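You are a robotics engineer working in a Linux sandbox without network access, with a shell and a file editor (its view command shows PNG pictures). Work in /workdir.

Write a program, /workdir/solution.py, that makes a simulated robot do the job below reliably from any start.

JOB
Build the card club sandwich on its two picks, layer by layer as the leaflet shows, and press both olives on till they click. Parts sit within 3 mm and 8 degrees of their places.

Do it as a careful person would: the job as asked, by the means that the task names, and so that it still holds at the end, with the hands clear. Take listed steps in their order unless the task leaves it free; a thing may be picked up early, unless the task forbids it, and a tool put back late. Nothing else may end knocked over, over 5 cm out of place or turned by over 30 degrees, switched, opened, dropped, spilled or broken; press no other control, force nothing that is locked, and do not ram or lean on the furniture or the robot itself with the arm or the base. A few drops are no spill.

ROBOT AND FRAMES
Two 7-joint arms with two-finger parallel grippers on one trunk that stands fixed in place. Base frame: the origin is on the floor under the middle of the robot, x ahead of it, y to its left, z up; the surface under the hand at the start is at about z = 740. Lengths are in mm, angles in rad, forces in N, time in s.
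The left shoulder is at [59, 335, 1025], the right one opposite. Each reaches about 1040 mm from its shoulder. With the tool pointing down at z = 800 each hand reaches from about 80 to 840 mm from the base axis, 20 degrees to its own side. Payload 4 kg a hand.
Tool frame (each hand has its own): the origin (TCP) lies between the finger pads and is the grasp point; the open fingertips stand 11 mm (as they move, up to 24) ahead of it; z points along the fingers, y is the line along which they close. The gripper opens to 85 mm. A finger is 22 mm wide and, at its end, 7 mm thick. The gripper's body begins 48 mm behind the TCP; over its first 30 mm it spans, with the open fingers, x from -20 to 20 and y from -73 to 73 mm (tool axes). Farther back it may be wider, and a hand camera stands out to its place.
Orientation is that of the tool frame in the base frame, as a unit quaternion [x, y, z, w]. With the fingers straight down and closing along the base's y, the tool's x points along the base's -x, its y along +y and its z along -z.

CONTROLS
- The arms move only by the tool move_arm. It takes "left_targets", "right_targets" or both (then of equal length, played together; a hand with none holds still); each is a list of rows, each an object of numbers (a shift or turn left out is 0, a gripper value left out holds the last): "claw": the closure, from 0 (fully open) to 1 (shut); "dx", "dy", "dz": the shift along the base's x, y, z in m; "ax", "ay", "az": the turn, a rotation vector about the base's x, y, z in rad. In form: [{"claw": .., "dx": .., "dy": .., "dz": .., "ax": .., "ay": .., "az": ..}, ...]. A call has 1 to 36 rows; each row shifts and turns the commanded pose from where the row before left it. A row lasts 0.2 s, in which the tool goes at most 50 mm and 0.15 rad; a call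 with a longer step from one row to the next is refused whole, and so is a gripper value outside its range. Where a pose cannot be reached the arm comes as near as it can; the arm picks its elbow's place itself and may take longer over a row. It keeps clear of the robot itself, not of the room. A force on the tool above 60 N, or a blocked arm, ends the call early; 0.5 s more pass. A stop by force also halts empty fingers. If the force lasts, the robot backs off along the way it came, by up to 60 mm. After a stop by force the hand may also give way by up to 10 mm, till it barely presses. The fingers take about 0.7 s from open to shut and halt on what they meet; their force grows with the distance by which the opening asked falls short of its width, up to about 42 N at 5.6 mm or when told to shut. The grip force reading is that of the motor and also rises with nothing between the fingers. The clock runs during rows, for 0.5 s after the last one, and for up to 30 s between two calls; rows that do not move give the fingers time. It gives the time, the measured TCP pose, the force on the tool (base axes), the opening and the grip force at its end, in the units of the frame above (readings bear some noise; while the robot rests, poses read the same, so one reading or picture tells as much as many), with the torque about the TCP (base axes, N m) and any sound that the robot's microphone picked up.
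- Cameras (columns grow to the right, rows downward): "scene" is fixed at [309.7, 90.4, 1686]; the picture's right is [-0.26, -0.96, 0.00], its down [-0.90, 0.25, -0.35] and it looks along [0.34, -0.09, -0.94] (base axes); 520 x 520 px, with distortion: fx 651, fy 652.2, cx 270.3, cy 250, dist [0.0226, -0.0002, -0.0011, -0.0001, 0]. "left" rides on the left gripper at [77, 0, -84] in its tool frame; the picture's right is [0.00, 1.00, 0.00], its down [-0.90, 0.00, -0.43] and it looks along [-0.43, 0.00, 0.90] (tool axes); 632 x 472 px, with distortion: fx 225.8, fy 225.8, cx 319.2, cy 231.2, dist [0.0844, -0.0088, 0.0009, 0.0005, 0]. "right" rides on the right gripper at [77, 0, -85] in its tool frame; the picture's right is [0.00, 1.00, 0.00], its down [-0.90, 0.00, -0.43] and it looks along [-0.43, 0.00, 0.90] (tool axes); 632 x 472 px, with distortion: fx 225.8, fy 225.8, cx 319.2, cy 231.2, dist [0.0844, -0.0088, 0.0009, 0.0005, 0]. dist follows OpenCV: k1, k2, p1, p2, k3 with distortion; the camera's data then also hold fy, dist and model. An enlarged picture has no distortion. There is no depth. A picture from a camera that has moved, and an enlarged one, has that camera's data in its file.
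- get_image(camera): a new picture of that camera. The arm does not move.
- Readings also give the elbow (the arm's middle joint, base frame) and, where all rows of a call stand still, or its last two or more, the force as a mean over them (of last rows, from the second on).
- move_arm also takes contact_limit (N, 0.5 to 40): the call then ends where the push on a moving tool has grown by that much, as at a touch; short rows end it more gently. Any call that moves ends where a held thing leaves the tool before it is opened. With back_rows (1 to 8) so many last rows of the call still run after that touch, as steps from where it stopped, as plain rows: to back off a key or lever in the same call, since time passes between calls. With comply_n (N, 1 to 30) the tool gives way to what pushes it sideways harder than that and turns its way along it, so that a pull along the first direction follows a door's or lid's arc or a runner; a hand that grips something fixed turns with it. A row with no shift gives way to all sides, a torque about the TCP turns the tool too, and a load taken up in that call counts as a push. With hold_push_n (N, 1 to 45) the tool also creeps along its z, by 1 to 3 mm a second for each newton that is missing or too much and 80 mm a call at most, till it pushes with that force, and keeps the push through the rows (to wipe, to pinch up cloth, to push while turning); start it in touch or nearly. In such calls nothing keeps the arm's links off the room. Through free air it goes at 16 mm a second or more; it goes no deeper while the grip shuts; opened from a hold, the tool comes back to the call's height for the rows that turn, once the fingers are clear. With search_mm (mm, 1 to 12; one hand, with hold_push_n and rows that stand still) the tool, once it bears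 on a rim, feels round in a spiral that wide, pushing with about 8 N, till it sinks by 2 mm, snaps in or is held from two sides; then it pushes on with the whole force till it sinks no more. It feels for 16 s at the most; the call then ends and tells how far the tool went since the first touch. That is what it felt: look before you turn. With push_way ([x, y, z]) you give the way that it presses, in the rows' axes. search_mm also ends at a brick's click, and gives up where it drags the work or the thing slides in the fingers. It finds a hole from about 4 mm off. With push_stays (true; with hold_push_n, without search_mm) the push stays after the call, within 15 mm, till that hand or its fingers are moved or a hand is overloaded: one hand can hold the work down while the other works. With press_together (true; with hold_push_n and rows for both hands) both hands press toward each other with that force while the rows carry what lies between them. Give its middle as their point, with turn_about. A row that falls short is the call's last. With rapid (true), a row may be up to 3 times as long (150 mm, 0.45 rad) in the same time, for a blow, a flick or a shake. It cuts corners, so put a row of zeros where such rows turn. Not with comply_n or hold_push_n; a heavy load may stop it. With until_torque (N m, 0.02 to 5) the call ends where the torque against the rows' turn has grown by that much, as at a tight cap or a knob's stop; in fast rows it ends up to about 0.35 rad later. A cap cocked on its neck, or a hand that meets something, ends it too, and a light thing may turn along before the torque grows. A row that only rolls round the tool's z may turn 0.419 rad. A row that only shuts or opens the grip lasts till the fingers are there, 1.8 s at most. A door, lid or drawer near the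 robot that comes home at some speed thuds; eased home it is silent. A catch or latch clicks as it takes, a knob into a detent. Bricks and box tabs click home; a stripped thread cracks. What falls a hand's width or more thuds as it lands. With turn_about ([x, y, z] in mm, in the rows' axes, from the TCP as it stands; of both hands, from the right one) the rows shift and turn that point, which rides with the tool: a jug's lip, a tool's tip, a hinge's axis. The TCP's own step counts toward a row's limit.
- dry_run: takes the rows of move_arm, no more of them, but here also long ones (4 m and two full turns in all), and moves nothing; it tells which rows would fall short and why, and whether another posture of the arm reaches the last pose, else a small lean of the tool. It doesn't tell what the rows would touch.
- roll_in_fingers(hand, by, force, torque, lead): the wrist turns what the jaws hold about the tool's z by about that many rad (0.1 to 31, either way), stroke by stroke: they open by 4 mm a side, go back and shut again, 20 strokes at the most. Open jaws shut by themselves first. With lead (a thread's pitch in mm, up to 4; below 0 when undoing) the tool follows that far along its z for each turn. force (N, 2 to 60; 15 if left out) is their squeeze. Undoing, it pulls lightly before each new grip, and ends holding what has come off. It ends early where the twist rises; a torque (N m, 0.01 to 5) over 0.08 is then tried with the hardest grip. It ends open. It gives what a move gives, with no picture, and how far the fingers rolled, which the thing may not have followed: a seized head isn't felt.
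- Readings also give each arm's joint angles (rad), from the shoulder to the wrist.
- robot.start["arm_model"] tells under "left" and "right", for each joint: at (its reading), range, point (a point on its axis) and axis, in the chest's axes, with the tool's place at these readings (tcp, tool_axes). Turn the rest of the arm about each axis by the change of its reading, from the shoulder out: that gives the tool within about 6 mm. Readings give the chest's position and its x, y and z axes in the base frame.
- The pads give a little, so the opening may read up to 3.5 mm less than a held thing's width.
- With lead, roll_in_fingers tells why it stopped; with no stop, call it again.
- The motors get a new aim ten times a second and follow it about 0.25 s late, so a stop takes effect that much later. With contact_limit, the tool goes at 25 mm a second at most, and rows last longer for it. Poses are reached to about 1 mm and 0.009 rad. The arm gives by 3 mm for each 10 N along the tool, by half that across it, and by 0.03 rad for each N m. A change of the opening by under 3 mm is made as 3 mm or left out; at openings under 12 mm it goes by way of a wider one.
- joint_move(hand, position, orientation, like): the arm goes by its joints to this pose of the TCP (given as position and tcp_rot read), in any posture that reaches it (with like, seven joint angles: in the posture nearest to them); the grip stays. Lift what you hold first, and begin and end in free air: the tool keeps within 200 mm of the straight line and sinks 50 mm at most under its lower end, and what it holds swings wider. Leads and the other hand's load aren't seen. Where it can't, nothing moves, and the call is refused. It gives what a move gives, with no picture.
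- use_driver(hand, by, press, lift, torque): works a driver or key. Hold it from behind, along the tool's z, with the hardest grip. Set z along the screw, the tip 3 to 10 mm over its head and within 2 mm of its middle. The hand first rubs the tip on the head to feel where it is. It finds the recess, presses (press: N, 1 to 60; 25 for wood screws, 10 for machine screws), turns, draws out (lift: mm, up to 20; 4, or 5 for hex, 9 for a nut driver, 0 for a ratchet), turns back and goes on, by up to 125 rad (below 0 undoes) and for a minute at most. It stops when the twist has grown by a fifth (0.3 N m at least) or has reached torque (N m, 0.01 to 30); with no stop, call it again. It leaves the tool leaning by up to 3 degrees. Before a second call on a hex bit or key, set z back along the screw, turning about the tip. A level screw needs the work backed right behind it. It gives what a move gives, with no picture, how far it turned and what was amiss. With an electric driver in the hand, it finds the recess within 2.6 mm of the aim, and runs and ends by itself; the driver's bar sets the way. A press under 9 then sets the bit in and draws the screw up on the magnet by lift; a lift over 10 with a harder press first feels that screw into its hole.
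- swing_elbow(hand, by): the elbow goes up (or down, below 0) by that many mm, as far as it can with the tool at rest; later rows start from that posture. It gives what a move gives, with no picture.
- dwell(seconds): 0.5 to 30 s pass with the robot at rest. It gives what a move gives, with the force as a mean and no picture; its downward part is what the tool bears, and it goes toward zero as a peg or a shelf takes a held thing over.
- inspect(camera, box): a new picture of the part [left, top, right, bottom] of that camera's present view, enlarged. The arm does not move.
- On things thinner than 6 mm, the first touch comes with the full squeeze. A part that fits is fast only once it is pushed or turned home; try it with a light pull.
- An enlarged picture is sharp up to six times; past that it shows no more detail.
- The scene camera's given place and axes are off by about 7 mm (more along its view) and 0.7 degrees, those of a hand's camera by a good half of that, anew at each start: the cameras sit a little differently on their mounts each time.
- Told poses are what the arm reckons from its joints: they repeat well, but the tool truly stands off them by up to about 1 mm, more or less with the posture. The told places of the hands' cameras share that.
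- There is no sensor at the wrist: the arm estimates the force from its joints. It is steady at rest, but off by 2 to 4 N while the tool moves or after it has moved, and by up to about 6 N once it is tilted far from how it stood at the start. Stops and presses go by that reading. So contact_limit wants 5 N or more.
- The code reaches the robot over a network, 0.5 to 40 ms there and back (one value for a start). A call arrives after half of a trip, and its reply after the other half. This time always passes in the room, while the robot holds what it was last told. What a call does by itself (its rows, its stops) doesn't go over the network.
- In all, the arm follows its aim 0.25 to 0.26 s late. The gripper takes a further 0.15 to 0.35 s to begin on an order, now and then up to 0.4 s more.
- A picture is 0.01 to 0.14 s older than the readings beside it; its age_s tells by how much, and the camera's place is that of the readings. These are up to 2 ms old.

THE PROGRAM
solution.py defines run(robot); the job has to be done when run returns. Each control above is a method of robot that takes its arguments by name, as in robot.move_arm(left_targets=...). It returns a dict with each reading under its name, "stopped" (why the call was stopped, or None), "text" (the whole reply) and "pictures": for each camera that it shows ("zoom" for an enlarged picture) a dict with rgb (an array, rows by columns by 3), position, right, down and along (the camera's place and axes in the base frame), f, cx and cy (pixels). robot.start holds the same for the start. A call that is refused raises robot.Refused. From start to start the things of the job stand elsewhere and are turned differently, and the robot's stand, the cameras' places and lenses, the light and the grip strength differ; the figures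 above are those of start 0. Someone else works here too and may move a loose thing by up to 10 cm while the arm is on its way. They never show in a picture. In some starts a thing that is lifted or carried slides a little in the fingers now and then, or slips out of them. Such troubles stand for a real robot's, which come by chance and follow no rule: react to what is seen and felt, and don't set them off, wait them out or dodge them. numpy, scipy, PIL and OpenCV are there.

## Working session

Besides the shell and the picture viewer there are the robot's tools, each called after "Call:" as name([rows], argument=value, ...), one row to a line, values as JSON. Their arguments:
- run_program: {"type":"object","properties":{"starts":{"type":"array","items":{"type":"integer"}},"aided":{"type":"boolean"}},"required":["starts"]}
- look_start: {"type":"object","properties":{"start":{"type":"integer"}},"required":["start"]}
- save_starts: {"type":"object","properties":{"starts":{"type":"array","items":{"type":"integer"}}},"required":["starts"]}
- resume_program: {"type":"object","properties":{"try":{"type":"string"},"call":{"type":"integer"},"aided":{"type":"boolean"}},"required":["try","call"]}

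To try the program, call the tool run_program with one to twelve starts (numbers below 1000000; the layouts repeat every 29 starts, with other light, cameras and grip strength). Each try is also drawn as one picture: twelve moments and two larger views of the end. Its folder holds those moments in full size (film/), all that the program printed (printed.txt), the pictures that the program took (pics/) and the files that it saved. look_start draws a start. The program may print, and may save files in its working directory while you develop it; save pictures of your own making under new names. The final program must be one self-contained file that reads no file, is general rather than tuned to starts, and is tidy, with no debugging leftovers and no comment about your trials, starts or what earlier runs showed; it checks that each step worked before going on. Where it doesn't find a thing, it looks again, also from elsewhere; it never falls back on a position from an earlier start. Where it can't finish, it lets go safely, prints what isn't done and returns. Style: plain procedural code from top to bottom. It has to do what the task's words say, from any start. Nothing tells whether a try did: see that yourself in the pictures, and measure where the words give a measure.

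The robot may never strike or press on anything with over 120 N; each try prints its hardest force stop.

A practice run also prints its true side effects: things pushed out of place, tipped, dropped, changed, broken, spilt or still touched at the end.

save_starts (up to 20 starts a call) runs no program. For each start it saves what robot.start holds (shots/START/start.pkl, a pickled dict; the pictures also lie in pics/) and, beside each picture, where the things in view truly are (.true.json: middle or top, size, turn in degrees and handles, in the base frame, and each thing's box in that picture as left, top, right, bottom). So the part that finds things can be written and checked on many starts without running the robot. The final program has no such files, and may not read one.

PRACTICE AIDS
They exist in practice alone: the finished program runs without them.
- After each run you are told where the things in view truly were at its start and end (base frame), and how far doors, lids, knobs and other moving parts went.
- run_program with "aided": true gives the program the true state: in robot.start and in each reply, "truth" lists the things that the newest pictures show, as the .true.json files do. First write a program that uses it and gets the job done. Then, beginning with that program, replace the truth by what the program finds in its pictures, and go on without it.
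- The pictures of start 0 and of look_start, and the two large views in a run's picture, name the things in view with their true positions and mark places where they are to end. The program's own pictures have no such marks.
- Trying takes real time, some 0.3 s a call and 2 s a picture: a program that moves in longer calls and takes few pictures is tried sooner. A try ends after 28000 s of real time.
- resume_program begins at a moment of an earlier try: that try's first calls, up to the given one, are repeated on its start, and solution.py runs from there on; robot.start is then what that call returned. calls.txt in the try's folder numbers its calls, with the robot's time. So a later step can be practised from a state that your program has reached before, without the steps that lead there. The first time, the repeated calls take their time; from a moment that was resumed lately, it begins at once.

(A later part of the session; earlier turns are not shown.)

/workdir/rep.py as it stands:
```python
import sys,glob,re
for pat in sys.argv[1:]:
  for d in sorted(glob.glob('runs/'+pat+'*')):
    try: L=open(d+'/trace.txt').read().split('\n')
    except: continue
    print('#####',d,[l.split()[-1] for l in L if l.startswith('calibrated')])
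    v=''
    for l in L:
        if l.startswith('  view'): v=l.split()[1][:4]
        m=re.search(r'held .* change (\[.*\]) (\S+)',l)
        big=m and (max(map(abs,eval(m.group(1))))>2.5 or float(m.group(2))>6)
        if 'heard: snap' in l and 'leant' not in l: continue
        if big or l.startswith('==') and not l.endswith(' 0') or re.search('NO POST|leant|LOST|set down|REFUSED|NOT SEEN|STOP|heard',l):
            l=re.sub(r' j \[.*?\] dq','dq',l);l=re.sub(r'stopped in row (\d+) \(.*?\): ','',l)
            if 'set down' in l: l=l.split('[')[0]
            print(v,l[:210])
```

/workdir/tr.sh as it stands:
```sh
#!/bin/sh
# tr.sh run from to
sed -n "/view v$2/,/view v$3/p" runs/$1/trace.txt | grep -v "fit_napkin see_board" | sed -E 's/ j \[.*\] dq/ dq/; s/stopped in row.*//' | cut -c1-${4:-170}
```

Call:
run_program(starts=[4,12,14,15,17,18,20,21])

```text
start 4: the program ran to its end; ended at 444 s after 262 calls; force stops 0; side effects: none; picture: runs/019_start4/film.png
truly, at the start (base frame, mm): sandwich board with two picks middle [663.0, -146.0, 788.0], turned 132.0 degrees; card lettuce leaf middle [705.0, -390.0, 755.0], turned -82.0 degrees; card tomato round middle [600.0, 10.0, 756.0], turned -102.0 degrees; card onion round middle [600.0, -290.0, 755.0], turned -75.0 degrees; pale card toast middle [705.0, 110.0, 757.0], turned -96.0 degrees; thick card ham middle [600.0, -390.0, 755.0], turned -80.0 degrees; thick card cheese middle [705.0, 10.0, 755.0], turned -104.0 degrees; seeded card toast middle [600.0, 110.0, 757.0], turned -85.0 degrees; wooden olive middle [726.0, -306.0, 754.0], turned 0.0 degrees; wooden olive middle [765.0, -324.0, 754.0], turned 135.0 degrees; sandwich project tray middle [645.0, -140.0, 748.0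], turned -90.0 degrees
truly, at the end (base frame, mm): sandwich board with two picks middle [662.0, -145.0, 788.0], turned 133.0 degrees; card lettuce leaf middle [662.0, -145.0, 774.0], turned -48.0 degrees; card tomato round middle [662.0, -145.0, 780.0], turned -48.0 degrees; card onion round middle [662.0, -145.0, 785.0], turned -48.0 degrees; pale card toast middle [662.0, -145.0, 792.0], turned -48.0 degrees; thick card ham middle [662.0, -146.0, 799.0], turned -48.0 degrees; thick card cheese middle [662.0, -146.0, 804.0], turned -47.0 degrees; seeded card toast middle [662.0, -146.0, 811.0], turned -48.0 degrees; wooden olive middle [672.0, -156.0, 830.0], turned -73.0 degrees; wooden olive middle [653.0, -135.0, 830.0], turned -178.0 degrees
The sandwich is built and both olives have clicked.

start 12: the program ran to its end; ended at 470 s after 275 calls; force stops 0; side effects: none; picture: runs/019_start12/film.png
truly, at the start (base frame, mm): sandwich board with two picks middle [624.0, -22.0, 788.0], turned 89.0 degrees; card lettuce leaf middle [705.0, -290.0, 755.0], turned -82.0 degrees; card tomato round middle [600.0, 110.0, 756.0], turned -102.0 degrees; card onion round middle [600.0, -190.0, 755.0], turned -75.0 degrees; pale card toast middle [705.0, 210.0, 757.0], turned -96.0 degrees; thick card ham middle [600.0, -290.0, 755.0], turned -80.0 degrees; thick card cheese middle [705.0, 110.0, 755.0], turned -104.0 degrees; seeded card toast middle [600.0, 210.0, 757.0], turned -85.0 degrees; wooden olive middle [803.0, -163.0, 749.0], turned 169.0 degrees; wooden olive middle [743.0, -160.0, 754.0], turned 62.0 degrees
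truly, at the end (base frame, mm): sandwich board with two picks middle [628.0, -20.0, 788.0], turned 89.0 degrees; card lettuce leaf middle [628.0, -20.0, 774.0], turned -91.0 degrees; card tomato round middle [628.0, -21.0, 780.0], turned -91.0 degrees; card onion round middle [628.0, -21.0, 785.0], turned -91.0 degrees; pale card toast middle [628.0, -20.0, 792.0], turned -91.0 degrees; thick card ham middle [628.0, -20.0, 799.0], turned -91.0 degrees; thick card cheese middle [628.0, -21.0, 804.0], turned -90.0 degrees; seeded card toast middle [628.0, -21.0, 811.0], turned -91.0 degrees; wooden olive middle [628.0, -6.0, 830.0], turned -60.0 degrees; wooden olive middle [627.0, -34.0, 830.0], turned -96.0 degrees
The sandwich is built and both olives have clicked.

start 14: the program ran to its end; ended at 437 s after 266 calls; force stops 0; side effects: none; picture: runs/019_start14/film.png
truly, at the start (base frame, mm): sandwich board with two picks middle [648.0, -58.0, 788.0], turned -90.0 degrees; card lettuce leaf middle [709.0, -307.0, 755.0], turned -82.0 degrees; card tomato round middle [602.0, 92.0, 756.0], turned -102.0 degrees; card onion round middle [603.0, -208.0, 755.0], turned -75.0 degrees; pale card toast middle [706.0, 193.0, 757.0], turned -96.0 degrees; thick card ham middle [604.0, -308.0, 755.0], turned -80.0 degrees; thick card cheese middle [707.0, 93.0, 755.0], turned -104.0 degrees; seeded card toast middle [601.0, 192.0, 757.0], turned -85.0 degrees; wooden olive middle [745.0, -88.0, 754.0], turned 162.0 degrees; wooden olive middle [687.0, -203.0, 754.0], turned 38.0 degrees; sandwich project tray middle [648.0, -58.0, 748.0], turned -90.0 degrees
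truly, at the end (base frame, mm): sandwich board with two picks middle [647.0, -58.0, 788.0], turned -89.0 degrees; card lettuce leaf middle [648.0, -58.0, 774.0], turned -89.0 degrees; card tomato round middle [648.0, -57.0, 780.0], turned -89.0 degrees; card onion round middle [648.0, -58.0, 785.0], turned -89.0 degrees; pale card toast middle [648.0, -57.0, 792.0], turned -89.0 degrees; thick card ham middle [648.0, -58.0, 799.0], turned -89.0 degrees; thick card cheese middle [648.0, -58.0, 804.0], turned -89.0 degrees; seeded card toast middle [647.0, -58.0, 811.0], turned -90.0 degrees; wooden olive middle [647.0, -44.0, 830.0], turned -110.0 degrees; wooden olive middle [648.0, -72.0, 830.0], turned -90.0 degrees
The sandwich is built and both olives have clicked.

start 15: the program ran to its end; ended at 441 s after 261 calls; force stops 0; side effects: none; picture: runs/019_start15/film.png
truly, at the start (base frame, mm): sandwich board with two picks middle [695.0, 5.0, 788.0], turned -91.0 degrees; card lettuce leaf middle [751.0, -246.0, 755.0], turned -83.0 degrees; card tomato round middle [652.0, 156.0, 756.0], turned -103.0 degrees; card onion round middle [648.0, -144.0, 755.0], turned -76.0 degrees; pale card toast middle [759.0, 254.0, 757.0], turned -97.0 degrees; thick card ham middle [646.0, -244.0, 755.0], turned -81.0 degrees; thick card cheese middle [757.0, 154.0, 755.0], turned -105.0 degrees; seeded card toast middle [654.0, 256.0, 757.0], turned -86.0 degrees; wooden olive middle [792.0, -99.0, 754.0], turned 73.0 degrees; wooden olive middle [712.0, -164.0, 754.0], turned -178.0 degrees; sandwich project tray middle [695.0, 5.0, 748.0], turned -91.0 degrees
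truly, at the end (base frame, mm): sandwich board with two picks middle [696.0, 6.0, 788.0], turned -91.0 degrees; card lettuce leaf middle [696.0, 5.0, 774.0], turned -92.0 degrees; card tomato round middle [696.0, 6.0, 780.0], turned -92.0 degrees; card onion round middle [696.0, 6.0, 785.0], turned -91.0 degrees; pale card toast middle [696.0, 6.0, 792.0], turned -91.0 degrees; thick card ham middle [696.0, 6.0, 799.0], turned -91.0 degrees; thick card cheese middle [696.0, 5.0, 804.0], turned -91.0 degrees; seeded card toast middle [696.0, 5.0, 811.0], turned -91.0 degrees; wooden olive middle [696.0, -8.0, 830.0], turned -93.0 degrees; wooden olive middle [696.0, 20.0, 830.0], turned -77.0 degrees
The sandwich is built and both olives have clicked.

start 17: the program ran to its end; ended at 453 s after 264 calls; force stops 0; side effects: none; picture: runs/019_start17/film.png
truly, at the start (base frame, mm): sandwich board with two picks middle [693.0, -7.0, 788.0], turned -90.0 degrees; card lettuce leaf middle [752.0, -257.0, 755.0], turned -82.0 degrees; card tomato round middle [649.0, 144.0, 756.0], turned -102.0 degrees; card onion round middle [647.0, -156.0, 755.0], turned -75.0 degrees; pale card toast middle [754.0, 243.0, 757.0], turned -96.0 degrees; thick card ham middle [647.0, -256.0, 755.0], turned -80.0 degrees; thick card cheese middle [754.0, 143.0, 755.0], turned -104.0 degrees; seeded card toast middle [649.0, 244.0, 757.0], turned -85.0 degrees; wooden olive middle [737.0, -111.0, 754.0], turned 60.0 degrees; wooden olive middle [794.0, -177.0, 754.0], turned -137.0 degrees; sandwich project tray middle [693.0, -7.0, 748.0], turned -90.0 degrees
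truly, at the end (base frame, mm): sandwich board with two picks middle [694.0, -10.0, 788.0], turned -91.0 degrees; card lettuce leaf middle [694.0, -9.0, 774.0], turned -91.0 degrees; card tomato round middle [694.0, -10.0, 780.0], turned -91.0 degrees; card onion round middle [694.0, -10.0, 785.0], turned -90.0 degrees; pale card toast middle [694.0, -10.0, 792.0], turned -91.0 degrees; thick card ham middle [694.0, -9.0, 799.0], turned -91.0 degrees; thick card cheese middle [694.0, -10.0, 804.0], turned -91.0 degrees; seeded card toast middle [694.0, -10.0, 811.0], turned -91.0 degrees; wooden olive middle [694.0, 4.0, 830.0], turned 133.0 degrees; wooden olive middle [694.0, -24.0, 830.0], turned -74.0 degrees
The sandwich is built and both olives have clicked.

start 18: the program ran to its end; ended at 653 s after 354 calls; force stops 0; side effects: none; picture: runs/019_start18/film.png
truly, at the start (base frame, mm): sandwich board with two picks middle [671.0, -30.0, 788.0], turned 176.0 degrees; card lettuce leaf middle [705.0, -290.0, 755.0], turned -82.0 degrees; card tomato round middle [600.0, 110.0, 756.0], turned -102.0 degrees; card onion round middle [600.0, -190.0, 755.0], turned -75.0 degrees; pale card toast middle [705.0, 210.0, 757.0], turned -96.0 degrees; thick card ham middle [600.0, -290.0, 755.0], turned -80.0 degrees; thick card cheese middle [705.0, 110.0, 755.0], turned -104.0 degrees; seeded card toast middle [600.0, 210.0, 757.0], turned -85.0 degrees; wooden olive middle [805.0, -150.0, 749.0], turned 32.0 degrees; wooden olive middle [806.0, -245.0, 749.0], turned -56.0 degrees; sandwich project tray middle [645.0, -40.0, 748.0], turned -90.0 degrees
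truly, at the end (base frame, mm): sandwich board with two picks middle [672.0, -30.0, 788.0], turned 176.0 degrees; card lettuce leaf middle [672.0, -30.0, 774.0], turned -4.0 degrees; card tomato round middle [672.0, -30.0, 780.0], turned 175.0 degrees; card onion round middle [672.0, -30.0, 785.0], turned 176.0 degrees; pale card toast middle [673.0, -30.0, 792.0], turned -4.0 degrees; thick card ham middle [672.0, -30.0, 799.0], turned -4.0 degrees; thick card cheese middle [673.0, -29.0, 804.0], turned 175.0 degrees; seeded card toast middle [672.0, -30.0, 811.0], turned -4.0 degrees; wooden olive middle [658.0, -29.0, 830.0], turned -171.0 degrees; wooden olive middle [686.0, -31.0, 830.0], turned 155.0 degrees
The sandwich is built and both olives have clicked.

start 20: the program ran to its end; ended at 465 s after 278 calls; force stops 0; side effects: none; picture: runs/019_start20/film.png
truly, at the start (base frame, mm): sandwich board with two picks middle [645.0, 60.0, 788.0], turned -90.0 degrees; card lettuce leaf middle [705.0, -190.0, 755.0], turned -82.0 degrees; card tomato round middle [600.0, 210.0, 756.0], turned -102.0 degrees; card onion round middle [600.0, -90.0, 755.0], turned -75.0 degrees; pale card toast middle [705.0, 310.0, 757.0], turned -96.0 degrees; thick card ham middle [600.0, -190.0, 755.0], turned -80.0 degrees; thick card cheese middle [705.0, 210.0, 755.0], turned -104.0 degrees; seeded card toast middle [600.0, 310.0, 757.0], turned -85.0 degrees; wooden olive middle [795.0, -54.0, 749.0], turned -93.0 degrees; wooden olive middle [743.0, -92.0, 754.0], turned -90.0 degrees; sandwich project tray middle [645.0, 60.0, 748.0], turned -90.0 degrees
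truly, at the end (base frame, mm): sandwich board with two picks middle [643.0, 61.0, 788.0], turned -90.0 degrees; card lettuce leaf middle [643.0, 61.0, 774.0], turned -90.0 degrees; card tomato round middle [643.0, 61.0, 780.0], turned -90.0 degrees; card onion round middle [643.0, 60.0, 785.0], turned -91.0 degrees; pale card toast middle [643.0, 61.0, 792.0], turned -91.0 degrees; thick card ham middle [643.0, 61.0, 799.0], turned -90.0 degrees; thick card cheese middle [643.0, 60.0, 804.0], turned -89.0 degrees; seeded card toast middle [643.0, 61.0, 811.0], turned -89.0 degrees; wooden olive middle [643.0, 47.0, 830.0], turned -91.0 degrees; wooden olive middle [643.0, 75.0, 830.0], turned 168.0 degrees
The sandwich is built and both olives have clicked.

start 21: the program ran to its end; ended at 498 s after 280 calls; force stops 0; side effects: none; picture: runs/019_start21/film.png
truly, at the start (base frame, mm): sandwich board with two picks middle [617.0, -132.0, 788.0], turned 175.0 degrees; card lettuce leaf middle [705.0, -390.0, 755.0], turned -82.0 degrees; card tomato round middle [600.0, 10.0, 756.0], turned -102.0 degrees; card onion round middle [600.0, -290.0, 755.0], turned -75.0 degrees; pale card toast middle [705.0, 110.0, 757.0], turned -96.0 degrees; thick card ham middle [600.0, -390.0, 755.0], turned -80.0 degrees; thick card cheese middle [705.0, 10.0, 755.0], turned -104.0 degrees; seeded card toast middle [600.0, 110.0, 757.0], turned -85.0 degrees; wooden olive middle [801.0, -233.0, 749.0], turned -95.0 degrees; wooden olive middle [680.0, -257.0, 754.0], turned 79.0 degrees; sandwich project tray middle [645.0, -140.0, 748.0], turned -90.0 degrees
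truly, at the end (base frame, mm): sandwich board with two picks middle [620.0, -132.0, 788.0], turned 175.0 degrees; card lettuce leaf middle [619.0, -133.0, 774.0], turned -5.0 degrees; card tomato round middle [620.0, -132.0, 780.0], turned 175.0 degrees; card onion round middle [619.0, -132.0, 785.0], turned -4.0 degrees; pale card toast middle [620.0, -132.0, 792.0], turned -4.0 degrees; thick card ham middle [620.0, -132.0, 799.0], turned -5.0 degrees; thick card cheese middle [620.0, -132.0, 804.0], turned 175.0 degrees; seeded card toast middle [620.0, -132.0, 811.0], turned 175.0 degrees; wooden olive middle [606.0, -131.0, 830.0], turned -166.0 degrees; wooden olive middle [634.0, -133.0, 830.0], turned -80.0 degrees
The sandwich is built and both olives have clicked.
```

```bash
cd /workdir && python3 rep.py 019
```

```text
##### runs/019_start12 ['0.29', '0.86']
v076 set down second olive 
v076 == second olive 1
##### runs/019_start14 ['0.28', '0.7']
v075   held first olive [0.9, 0.3, 15.9] yaw 91.5 z [1.0, -0.02, -0.03] change [-0.16, 1.36, -3.11] 0.66
##### runs/019_start15 ['0.38', '0.21']
##### runs/019_start17 ['0.36', '0.27']
v076 REFUSED right [694.0, -54.19, 886.28] [0.21, 0.98, 0.0, 0.92, -0.53, 1.18, -1.6] [0.08, 0.91, 0.0, 1.09, -0.46, 0.77, 0.96] it found no way there; nothing moved
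##### runs/019_start18 ['0.68', '0.23']
v054   held ham [-0.5, 0.1, 18.0] yaw 90.2 z [0.0, -0.0, -1.0] change [-0.45, 0.07, 4.31] 0.32
v054   t=272.6 cross r [670.9, -53.4, 878.8] err [-20.0, -137.4, 2.1] F [-0.9, 1.8, -1.7] gap 53.6 0.0dq 0.54 STOP stopped (right hand): the held thing left the tool; the commanded pose is now the measured one heard
v054 LOST ham
v054 == ham 1
v057   t=292.0 move r [647.1, -184.1, 882.2] err [0.6, 0.4, -3.4] F [3.3, 0.6, -1.3] gap 53.6 0.0  STOP the held thing left the tool; the commanded pose is now the measured one the held thing left the tool; the comm
v057 LOST ham
v057 == ham 2
v061   t=314.2 cross r [670.9, -54.3, 878.9] err [-18.4, -113.5, -0.2] F [1.4, -0.7, -0.6] gap 53.6 0.0dq 0.43 STOP stopped (right hand): the held thing left the tool; the commanded pose is now the measured one stop
v061 LOST ham
v061 == ham 3
v083 set down first olive 
v083 == first olive 1
v085 REFUSED right [748.7, 95.14, 1009.78] [0.26, 0.81, -0.48, 1.44, -0.81, -0.2, -0.87] [-0.19, 0.95, -0.95, 1.3, -2.25, -1.03, -0.47] it found no way there; nothing moved
v094   held second olive [-4.2, -0.9, 14.7] yaw 84.9 z [0.89, -0.42, 0.16] change [0.81, -0.91, -2.42] 7.21
v094 set down second olive 
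v094 == second olive 1
##### runs/019_start20 ['0.42', '0.39']
v076 set down second olive 
v076 == second olive 1
##### runs/019_start21 ['0.35', '0.23']
v079 set down second olive 
v079 == second olive 1
##### runs/019_start4 ['0.34', '0.27']
v076   held second olive [-2.7, -0.7, 21.8] yaw -99.5 z [0.99, -0.02, -0.13] change [-3.1, -0.71, 2.97] 44.99
```

View /workdir/runs/019_start18/film.png

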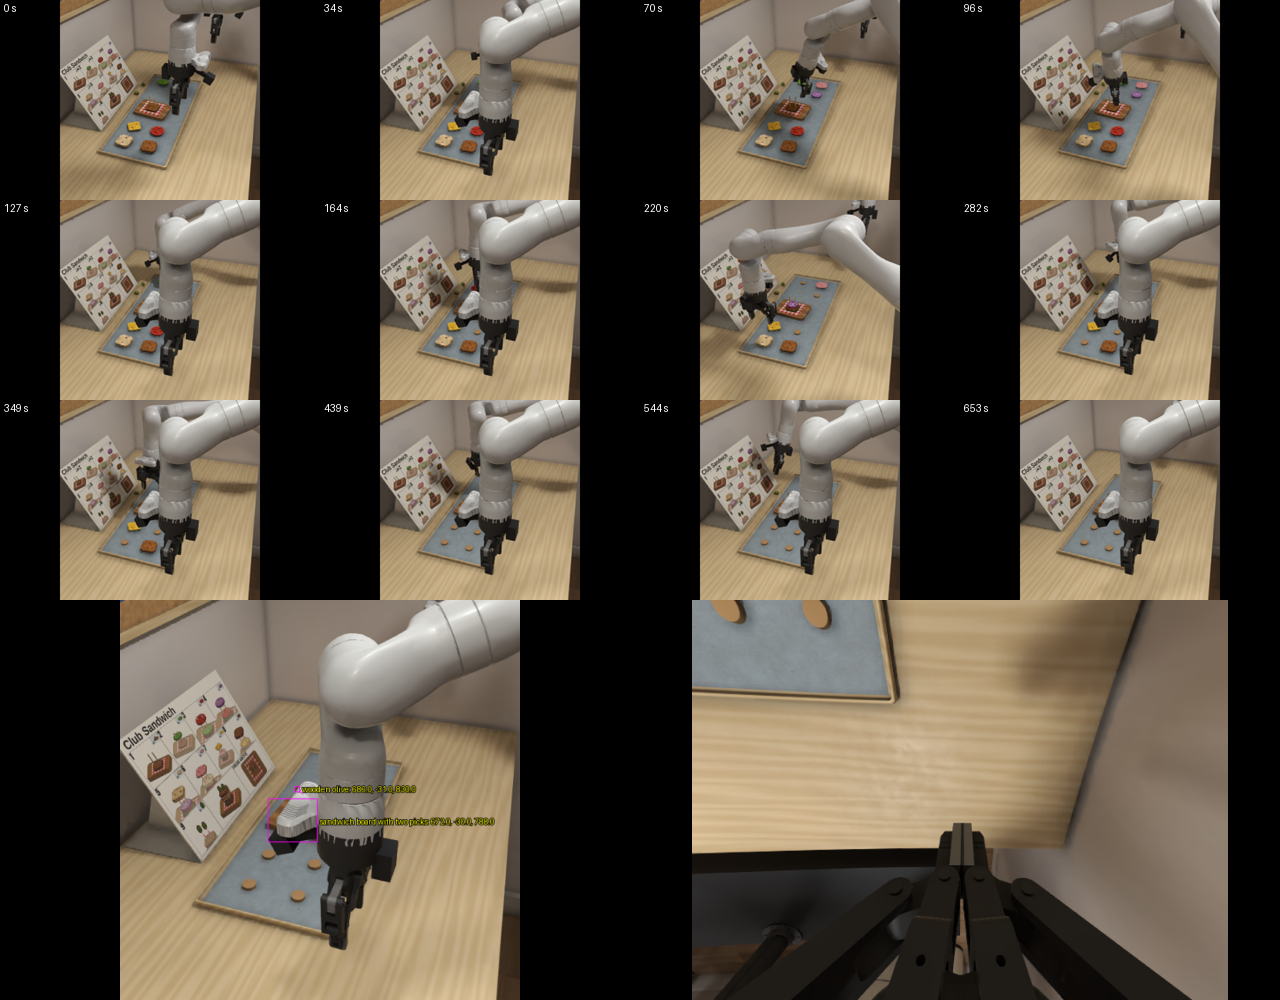

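```bash
cd /workdir && ./tr.sh 019_start18 052 067 250
```

```text
  view v052_add_part
    fit see_threaded add_part [672.0, -30.2, 793.1] yaw 176.0 z [0.0, -0.0, 1.0] moved [0.08, 0.02, -0.05] hit 98 / 108
    threaded pale toast 0.89 [0.08, 0.02, -0.05] 0.6
== ham 0
  grasp ham 11.9 right [599.4, -290.5, 769.8] yaw 9.6 z [0.0, -0.01, -1.0] 60.0
  t=254.1 claw r [430.0, -469.4, 999.7] err [0.0, 0.0, 0.0] F [-0.8, 0.1, -1.6] gap 72.8 0.0   
  t=258.2 cross l [430.0, 470.0, 1000.0] err [1.0, 0.5, 0.2] F [-0.9, 0.3, 0.4] gap 66.8 0.1 dq 0.05  
  t=260.0 cross r [599.4, -290.2, 875.7] err [0.3, 0.6, -0.1] F [1.3, -1.0, -3.2] gap 72.8 0.0 dq 0.02  
  t=263.7 move r [599.4, -290.2, 801.8] err [-0.4, -0.3, -0.1] F [0.8, 1.0, 0.6] gap 72.8 0.1   
  view v053_take
    fit see_layer see_loose [600.6, -289.5, 756.9] yaw -80.3 z [-0.0, 0.0, 1.0] moved [0.31, -0.01, 0.76] hit 142 / 144
    layer ham 0.98 0.98 1.0
  grasp ham 3.51 right [600.5, -289.5, 770.6] yaw 9.7 z [0.0, -0.0, -1.0] 60.0
  t=265.1 move r [600.5, -289.5, 788.6] err [-0.2, 0.4, 0.9] F [1.5, 0.4, 0.5] gap 72.8 0.0   
  t=266.6 move r [600.5, -289.5, 770.6] err [0.1, -0.5, -0.1] F [1.2, 0.0, 1.2] gap 72.8 0.1   
  t=268.5 claw r [600.6, -290.0, 770.6] err [0.0, 0.0, 0.0] F [1.0, 0.0, 1.2] gap 60.0 15.8   
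  t=270.4 move r [600.6, -290.0, 878.7] err [0.3, 0.5, 0.1] F [0.8, 0.0, -1.0] gap 60.0 15.6   
  view v054_measure_grip
    fit see_layer measure_grip [600.5, -289.7, 860.8] yaw -80.6 z [-0.0, 0.01, 1.0] moved [-3.38, -0.66, -4.31] hit 120 / 120
    layer ham 1.0 1.0 1.0
  held ham [-0.5, 0.1, 18.0] yaw 90.2 z [0.0, -0.0, -1.0] change [-0.45, 0.07, 4.31] 0.32
  seat ham 2.86 [0.0, 0.0, 36.5] yaw 180.0 z [0.0, 0.0, 1.0]
  t=272.6 cross r [670.9, -53.4, 878.8] err [-20.0, -137.4, 2.1] F [-0.9, 1.8, -1.7] gap 53.6 0.0 dq 0.54 STOP stopped (right hand): the held thing left the tool; the commanded pose is now the measured one heard: thud | stopped (right hand): the held
LOST ham
== ham 1
  t=276.4 cross r [540.9, -190.8, 1010.0] err [-0.4, -0.1, 0.4] F [0.9, 0.6, -0.6] gap 53.6 0.0 dq 0.04  
  view v055_survey
    fit fit_tray survey [646.1, -40.7, 744.9] yaw -0.3 z [0.0, 0.0, 1.0] moved [-0.15, 0.01, -0.06] hit 105 / 105
    fit fit_napkin fit_board [672.1, -30.7, 763.4] yaw 175.3 z [-0.0, -0.0, 1.0] moved [0.0, -0.0, 0.0] hit 123 / 125
  view v056_survey
    fit see_layer see_loose [644.9, -185.2, 751.9] yaw -42.8 z [0.11, 0.04, 0.99] moved [0.04, -0.43, -1.07] hit 138 / 144
    layer ham 0.94 0.94 1.0
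found ham [644.9, -185.2, 751.9] yaw -42.8 z [0.11, 0.04, 0.99]
  grasp ham 13.78 right [646.7, -184.6, 767.6] yaw 47.5 z [-0.11, -0.04, -0.99] 60.0
  t=277.9 claw r [540.8, -190.8, 1010.3] err [0.0, 0.0, 0.0] F [1.1, 0.6, -0.9] gap 73.6 0.1   
  t=281.8 cross r [650.4, -183.4, 878.6] err [0.6, 0.2, 0.2] F [2.7, 1.1, -0.9] gap 73.6 0.0 dq 0.03  
  t=285.8 move r [650.4, -183.4, 799.4] err [-1.1, -0.8, -0.1] F [2.0, 0.4, -2.0] gap 73.6 0.0   
  view v057_take
    fit see_layer see_loose [645.7, -184.5, 753.3] yaw -42.7 z [0.11, 0.03, 0.99] moved [0.81, 0.72, 1.41] hit 141 / 144
    layer ham 0.97 0.97 1.0
  grasp ham 3.87 right [647.4, -184.1, 767.8] yaw 47.7 z [-0.11, -0.03, -0.99] 60.0
  t=287.1 move r [649.5, -183.6, 785.7] err [0.3, 0.6, -0.1] F [1.6, -0.2, -0.3] gap 73.6 0.1   
  t=288.7 move r [647.4, -184.1, 767.8] err [-0.3, -0.0, -0.1] F [4.3, 0.3, -1.1] gap 73.6 0.1   
  t=290.5 claw r [647.1, -184.1, 767.7] err [0.0, 0.0, 0.0] F [4.2, 0.4, -1.2] gap 60.0 15.4   
  t=292.0 move r [647.1, -184.1, 882.2] err [0.6, 0.4, -3.4] F [3.3, 0.6, -1.3] gap 53.6 0.0  STOP 
LOST ham
  t=292.9 move r [647.7, -183.7, 883.2] err [-0.5, 0.1, -0.1] F [2.9, 0.5, -2.8] gap 53.6 0.0   
== ham 2
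  t=296.9 cross r [537.7, -183.7, 1010.0] err [0.1, -0.2, 0.4] F [1.5, -0.1, -1.4] gap 53.6 0.0 dq 0.02  
  view v058_survey
    fit fit_tray survey [645.9, -40.9, 744.8] yaw -0.3 z [0.0, 0.0, 1.0] moved [-0.11, -0.2, -0.17] hit 107 / 107
    fit fit_napkin fit_board [672.0, -30.9, 763.3] yaw 175.3 z [-0.0, 0.0, 1.0] moved [0.01, 0.01, -0.02] hit 122 / 124
  view v059_survey
    fit see_layer see_loose [647.5, -185.7, 747.9] yaw -43.3 z [-0.01, 0.01, 1.0] moved [0.8, 0.04, -5.11] hit 140 / 144
    layer ham 0.96 0.96 1.0
found ham [647.5, -185.7, 747.9] yaw -43.3 z [-0.01, 0.01, 1.0]
  grasp ham 21.22 right [647.3, -185.6, 764.9] yaw 46.7 z [0.01, -0.01, -1.0] 60.0
  t=298.5 claw r [538.0, -183.9, 1010.1] err [0.0, 0.0, 0.0] F [1.4, 0.0, -1.2] gap 73.6 0.1   
  t=302.4 cross r [647.0, -185.4, 875.5] err [-0.1, -0.2, -0.0] F [0.1, 0.9, -0.1] gap 73.6 0.1 dq 0.02  
  t=306.3 move r [647.0, -185.4, 796.9] err [-0.1, 0.2, -0.0] F [1.8, -0.5, 0.4] gap 73.6 0.0   
  view v060_take
    fit see_layer see_loose [647.8, -184.9, 749.1] yaw -43.2 z [-0.01, -0.0, 1.0] moved [0.98, 0.05, 1.21] hit 140 / 144
    layer ham 0.96 0.96 1.0
  grasp ham 3.93 right [647.7, -184.9, 764.6] yaw 46.8 z [0.01, 0.0, -1.0] 60.0
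  t=307.7 move r [647.6, -185.0, 782.6] err [-0.2, 0.2, 0.4] F [1.0, -0.1, 0.5] gap 73.6 0.0   
  t=309.2 move r [647.7, -184.9, 764.6] err [0.0, -0.2, -0.5] F [1.6, 0.4, -0.5] gap 73.6 0.0   
  t=311.0 claw r [648.4, -185.0, 764.2] err [0.0, 0.0, 0.0] F [2.3, 0.1, -1.0] gap 60.0 16.0   
  t=312.9 move r [648.4, -185.0, 878.7] err [-0.3, -0.2, 0.4] F [1.0, 0.5, -0.6] gap 60.0 15.4   
  view v061_measure_grip
    fit see_layer measure_grip [648.3, -185.5, 863.5] yaw -43.3 z [-0.0, 0.0, 1.0] moved [0.47, -0.04, -0.46] hit 117 / 119
    layer ham 0.97 0.97 1.0
  held ham [-0.2, 0.4, 15.6] yaw 90.0 z [0.01, -0.0, -1.0] change [0.29, 0.37, 0.46] 0.29
  seat ham 2.17 [0.0, 0.0, 36.5] yaw 180.0 z [0.0, 0.0, 1.0]
  t=314.2 cross r [670.9, -54.3, 878.9] err [-18.4, -113.5, -0.2] F [1.4, -0.7, -0.6] gap 53.6 0.0 dq 0.43 STOP stopped (right hand): the held thing left the tool; the commanded pose is now the measured one stopped (right hand): the held thing left t
LOST ham
== ham 3
  t=318.4 cross r [542.5, -167.8, 1010.0] err [-0.2, 0.1, -0.2] F [-0.3, -0.3, -1.7] gap 53.6 0.2 dq 0.04  
  view v062_survey
    fit fit_tray survey [645.9, -40.8, 745.1] yaw -0.3 z [0.0, 0.0, 1.0] moved [-0.06, 0.09, 0.06] hit 110 / 110
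    fit fit_napkin fit_board [671.9, -30.8, 763.5] yaw 175.3 z [-0.0, 0.0, 1.0] moved [-0.0, 0.0, 0.0] hit 125 / 125
  view v063_survey
    fit see_layer see_loose [650.9, -165.0, 748.1] yaw -36.6 z [-0.01, 0.0, 1.0] moved [0.41, -0.18, -4.94] hit 140 / 144
    layer ham 0.96 0.96 1.0
found ham [650.9, -165.0, 748.1] yaw -36.6 z [-0.01, 0.0, 1.0]
  grasp ham 20.79 right [650.7, -164.9, 765.0] yaw 53.4 z [0.01, -0.0, -1.0] 60.0
  t=320.2 claw r [542.5, -167.7, 1009.7] err [0.0, 0.0, 0.0] F [-0.2, -0.1, -1.9] gap 73.6 0.0   
  t=324.5 cross r [650.3, -164.8, 875.6] err [-0.2, 0.3, 0.4] F [1.6, 0.1, -1.1] gap 73.6 0.0 dq 0.02  
  t=328.4 move r [650.3, -164.8, 797.0] err [-0.3, -0.3, -0.5] F [2.2, -0.7, -1.4] gap 73.6 0.1   
  view v064_take
    fit see_layer see_loose [651.2, -164.1, 749.0] yaw -36.4 z [-0.0, -0.0, 1.0] moved [-0.29, 0.06, 0.92] hit 140 / 144
    layer ham 0.96 0.96 1.0
  grasp ham 4.05 right [651.2, -164.2, 764.6] yaw 53.6 z [0.0, 0.0, -1.0] 60.0
  t=329.8 move r [651.1, -164.2, 782.6] err [-0.3, -0.4, -0.6] F [0.9, 0.9, -0.7] gap 73.6 0.1   
  t=331.3 move r [651.2, -164.2, 764.6] err [0.7, 0.5, 0.6] F [1.2, 0.3, 0.1] gap 73.6 0.0   
  t=333.1 claw r [652.0, -163.6, 765.3] err [0.0, 0.0, 0.0] F [1.3, 0.4, 0.1] gap 60.0 16.1   
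  t=335.0 move r [652.0, -163.6, 878.8] err [-0.2, -0.1, 0.2] F [0.1, -0.6, -0.2] gap 60.0 16.2   
  view v065_measure_grip
    fit see_layer measure_grip [651.7, -164.6, 862.7] yaw -37.1 z [0.0, 0.0, 1.0] moved [0.4, -0.17, 0.04] hit 119 / 119
    layer ham 1.0 1.0 1.0
  held ham [-0.8, 0.4, 16.3] yaw 90.5 z [0.0, 0.0, -1.0] change [0.1, 0.42, -0.04] 0.74
  seat ham 2.01 [0.0, 0.0, 36.5] yaw 180.0 z [0.0, 0.0, 1.0]
  t=337.0 cross r [670.4, -54.1, 878.7] err [-0.2, 0.5, -0.2] F [2.1, -0.7, -2.0] gap 60.0 15.5 dq 0.03  
  view v066_thread
    fit fit_napkin fit_board [671.5, -30.7, 764.1] yaw 175.3 z [-0.0, -0.0, 1.0] moved [0.0, -0.0, -0.0] hit 112 / 113
  t=339.0 move r [671.1, -29.9, 860.9] err [0.2, -0.3, 0.1] F [2.3, -1.4, 0.8] gap 60.0 15.5   
  view v067_measure_grip
```

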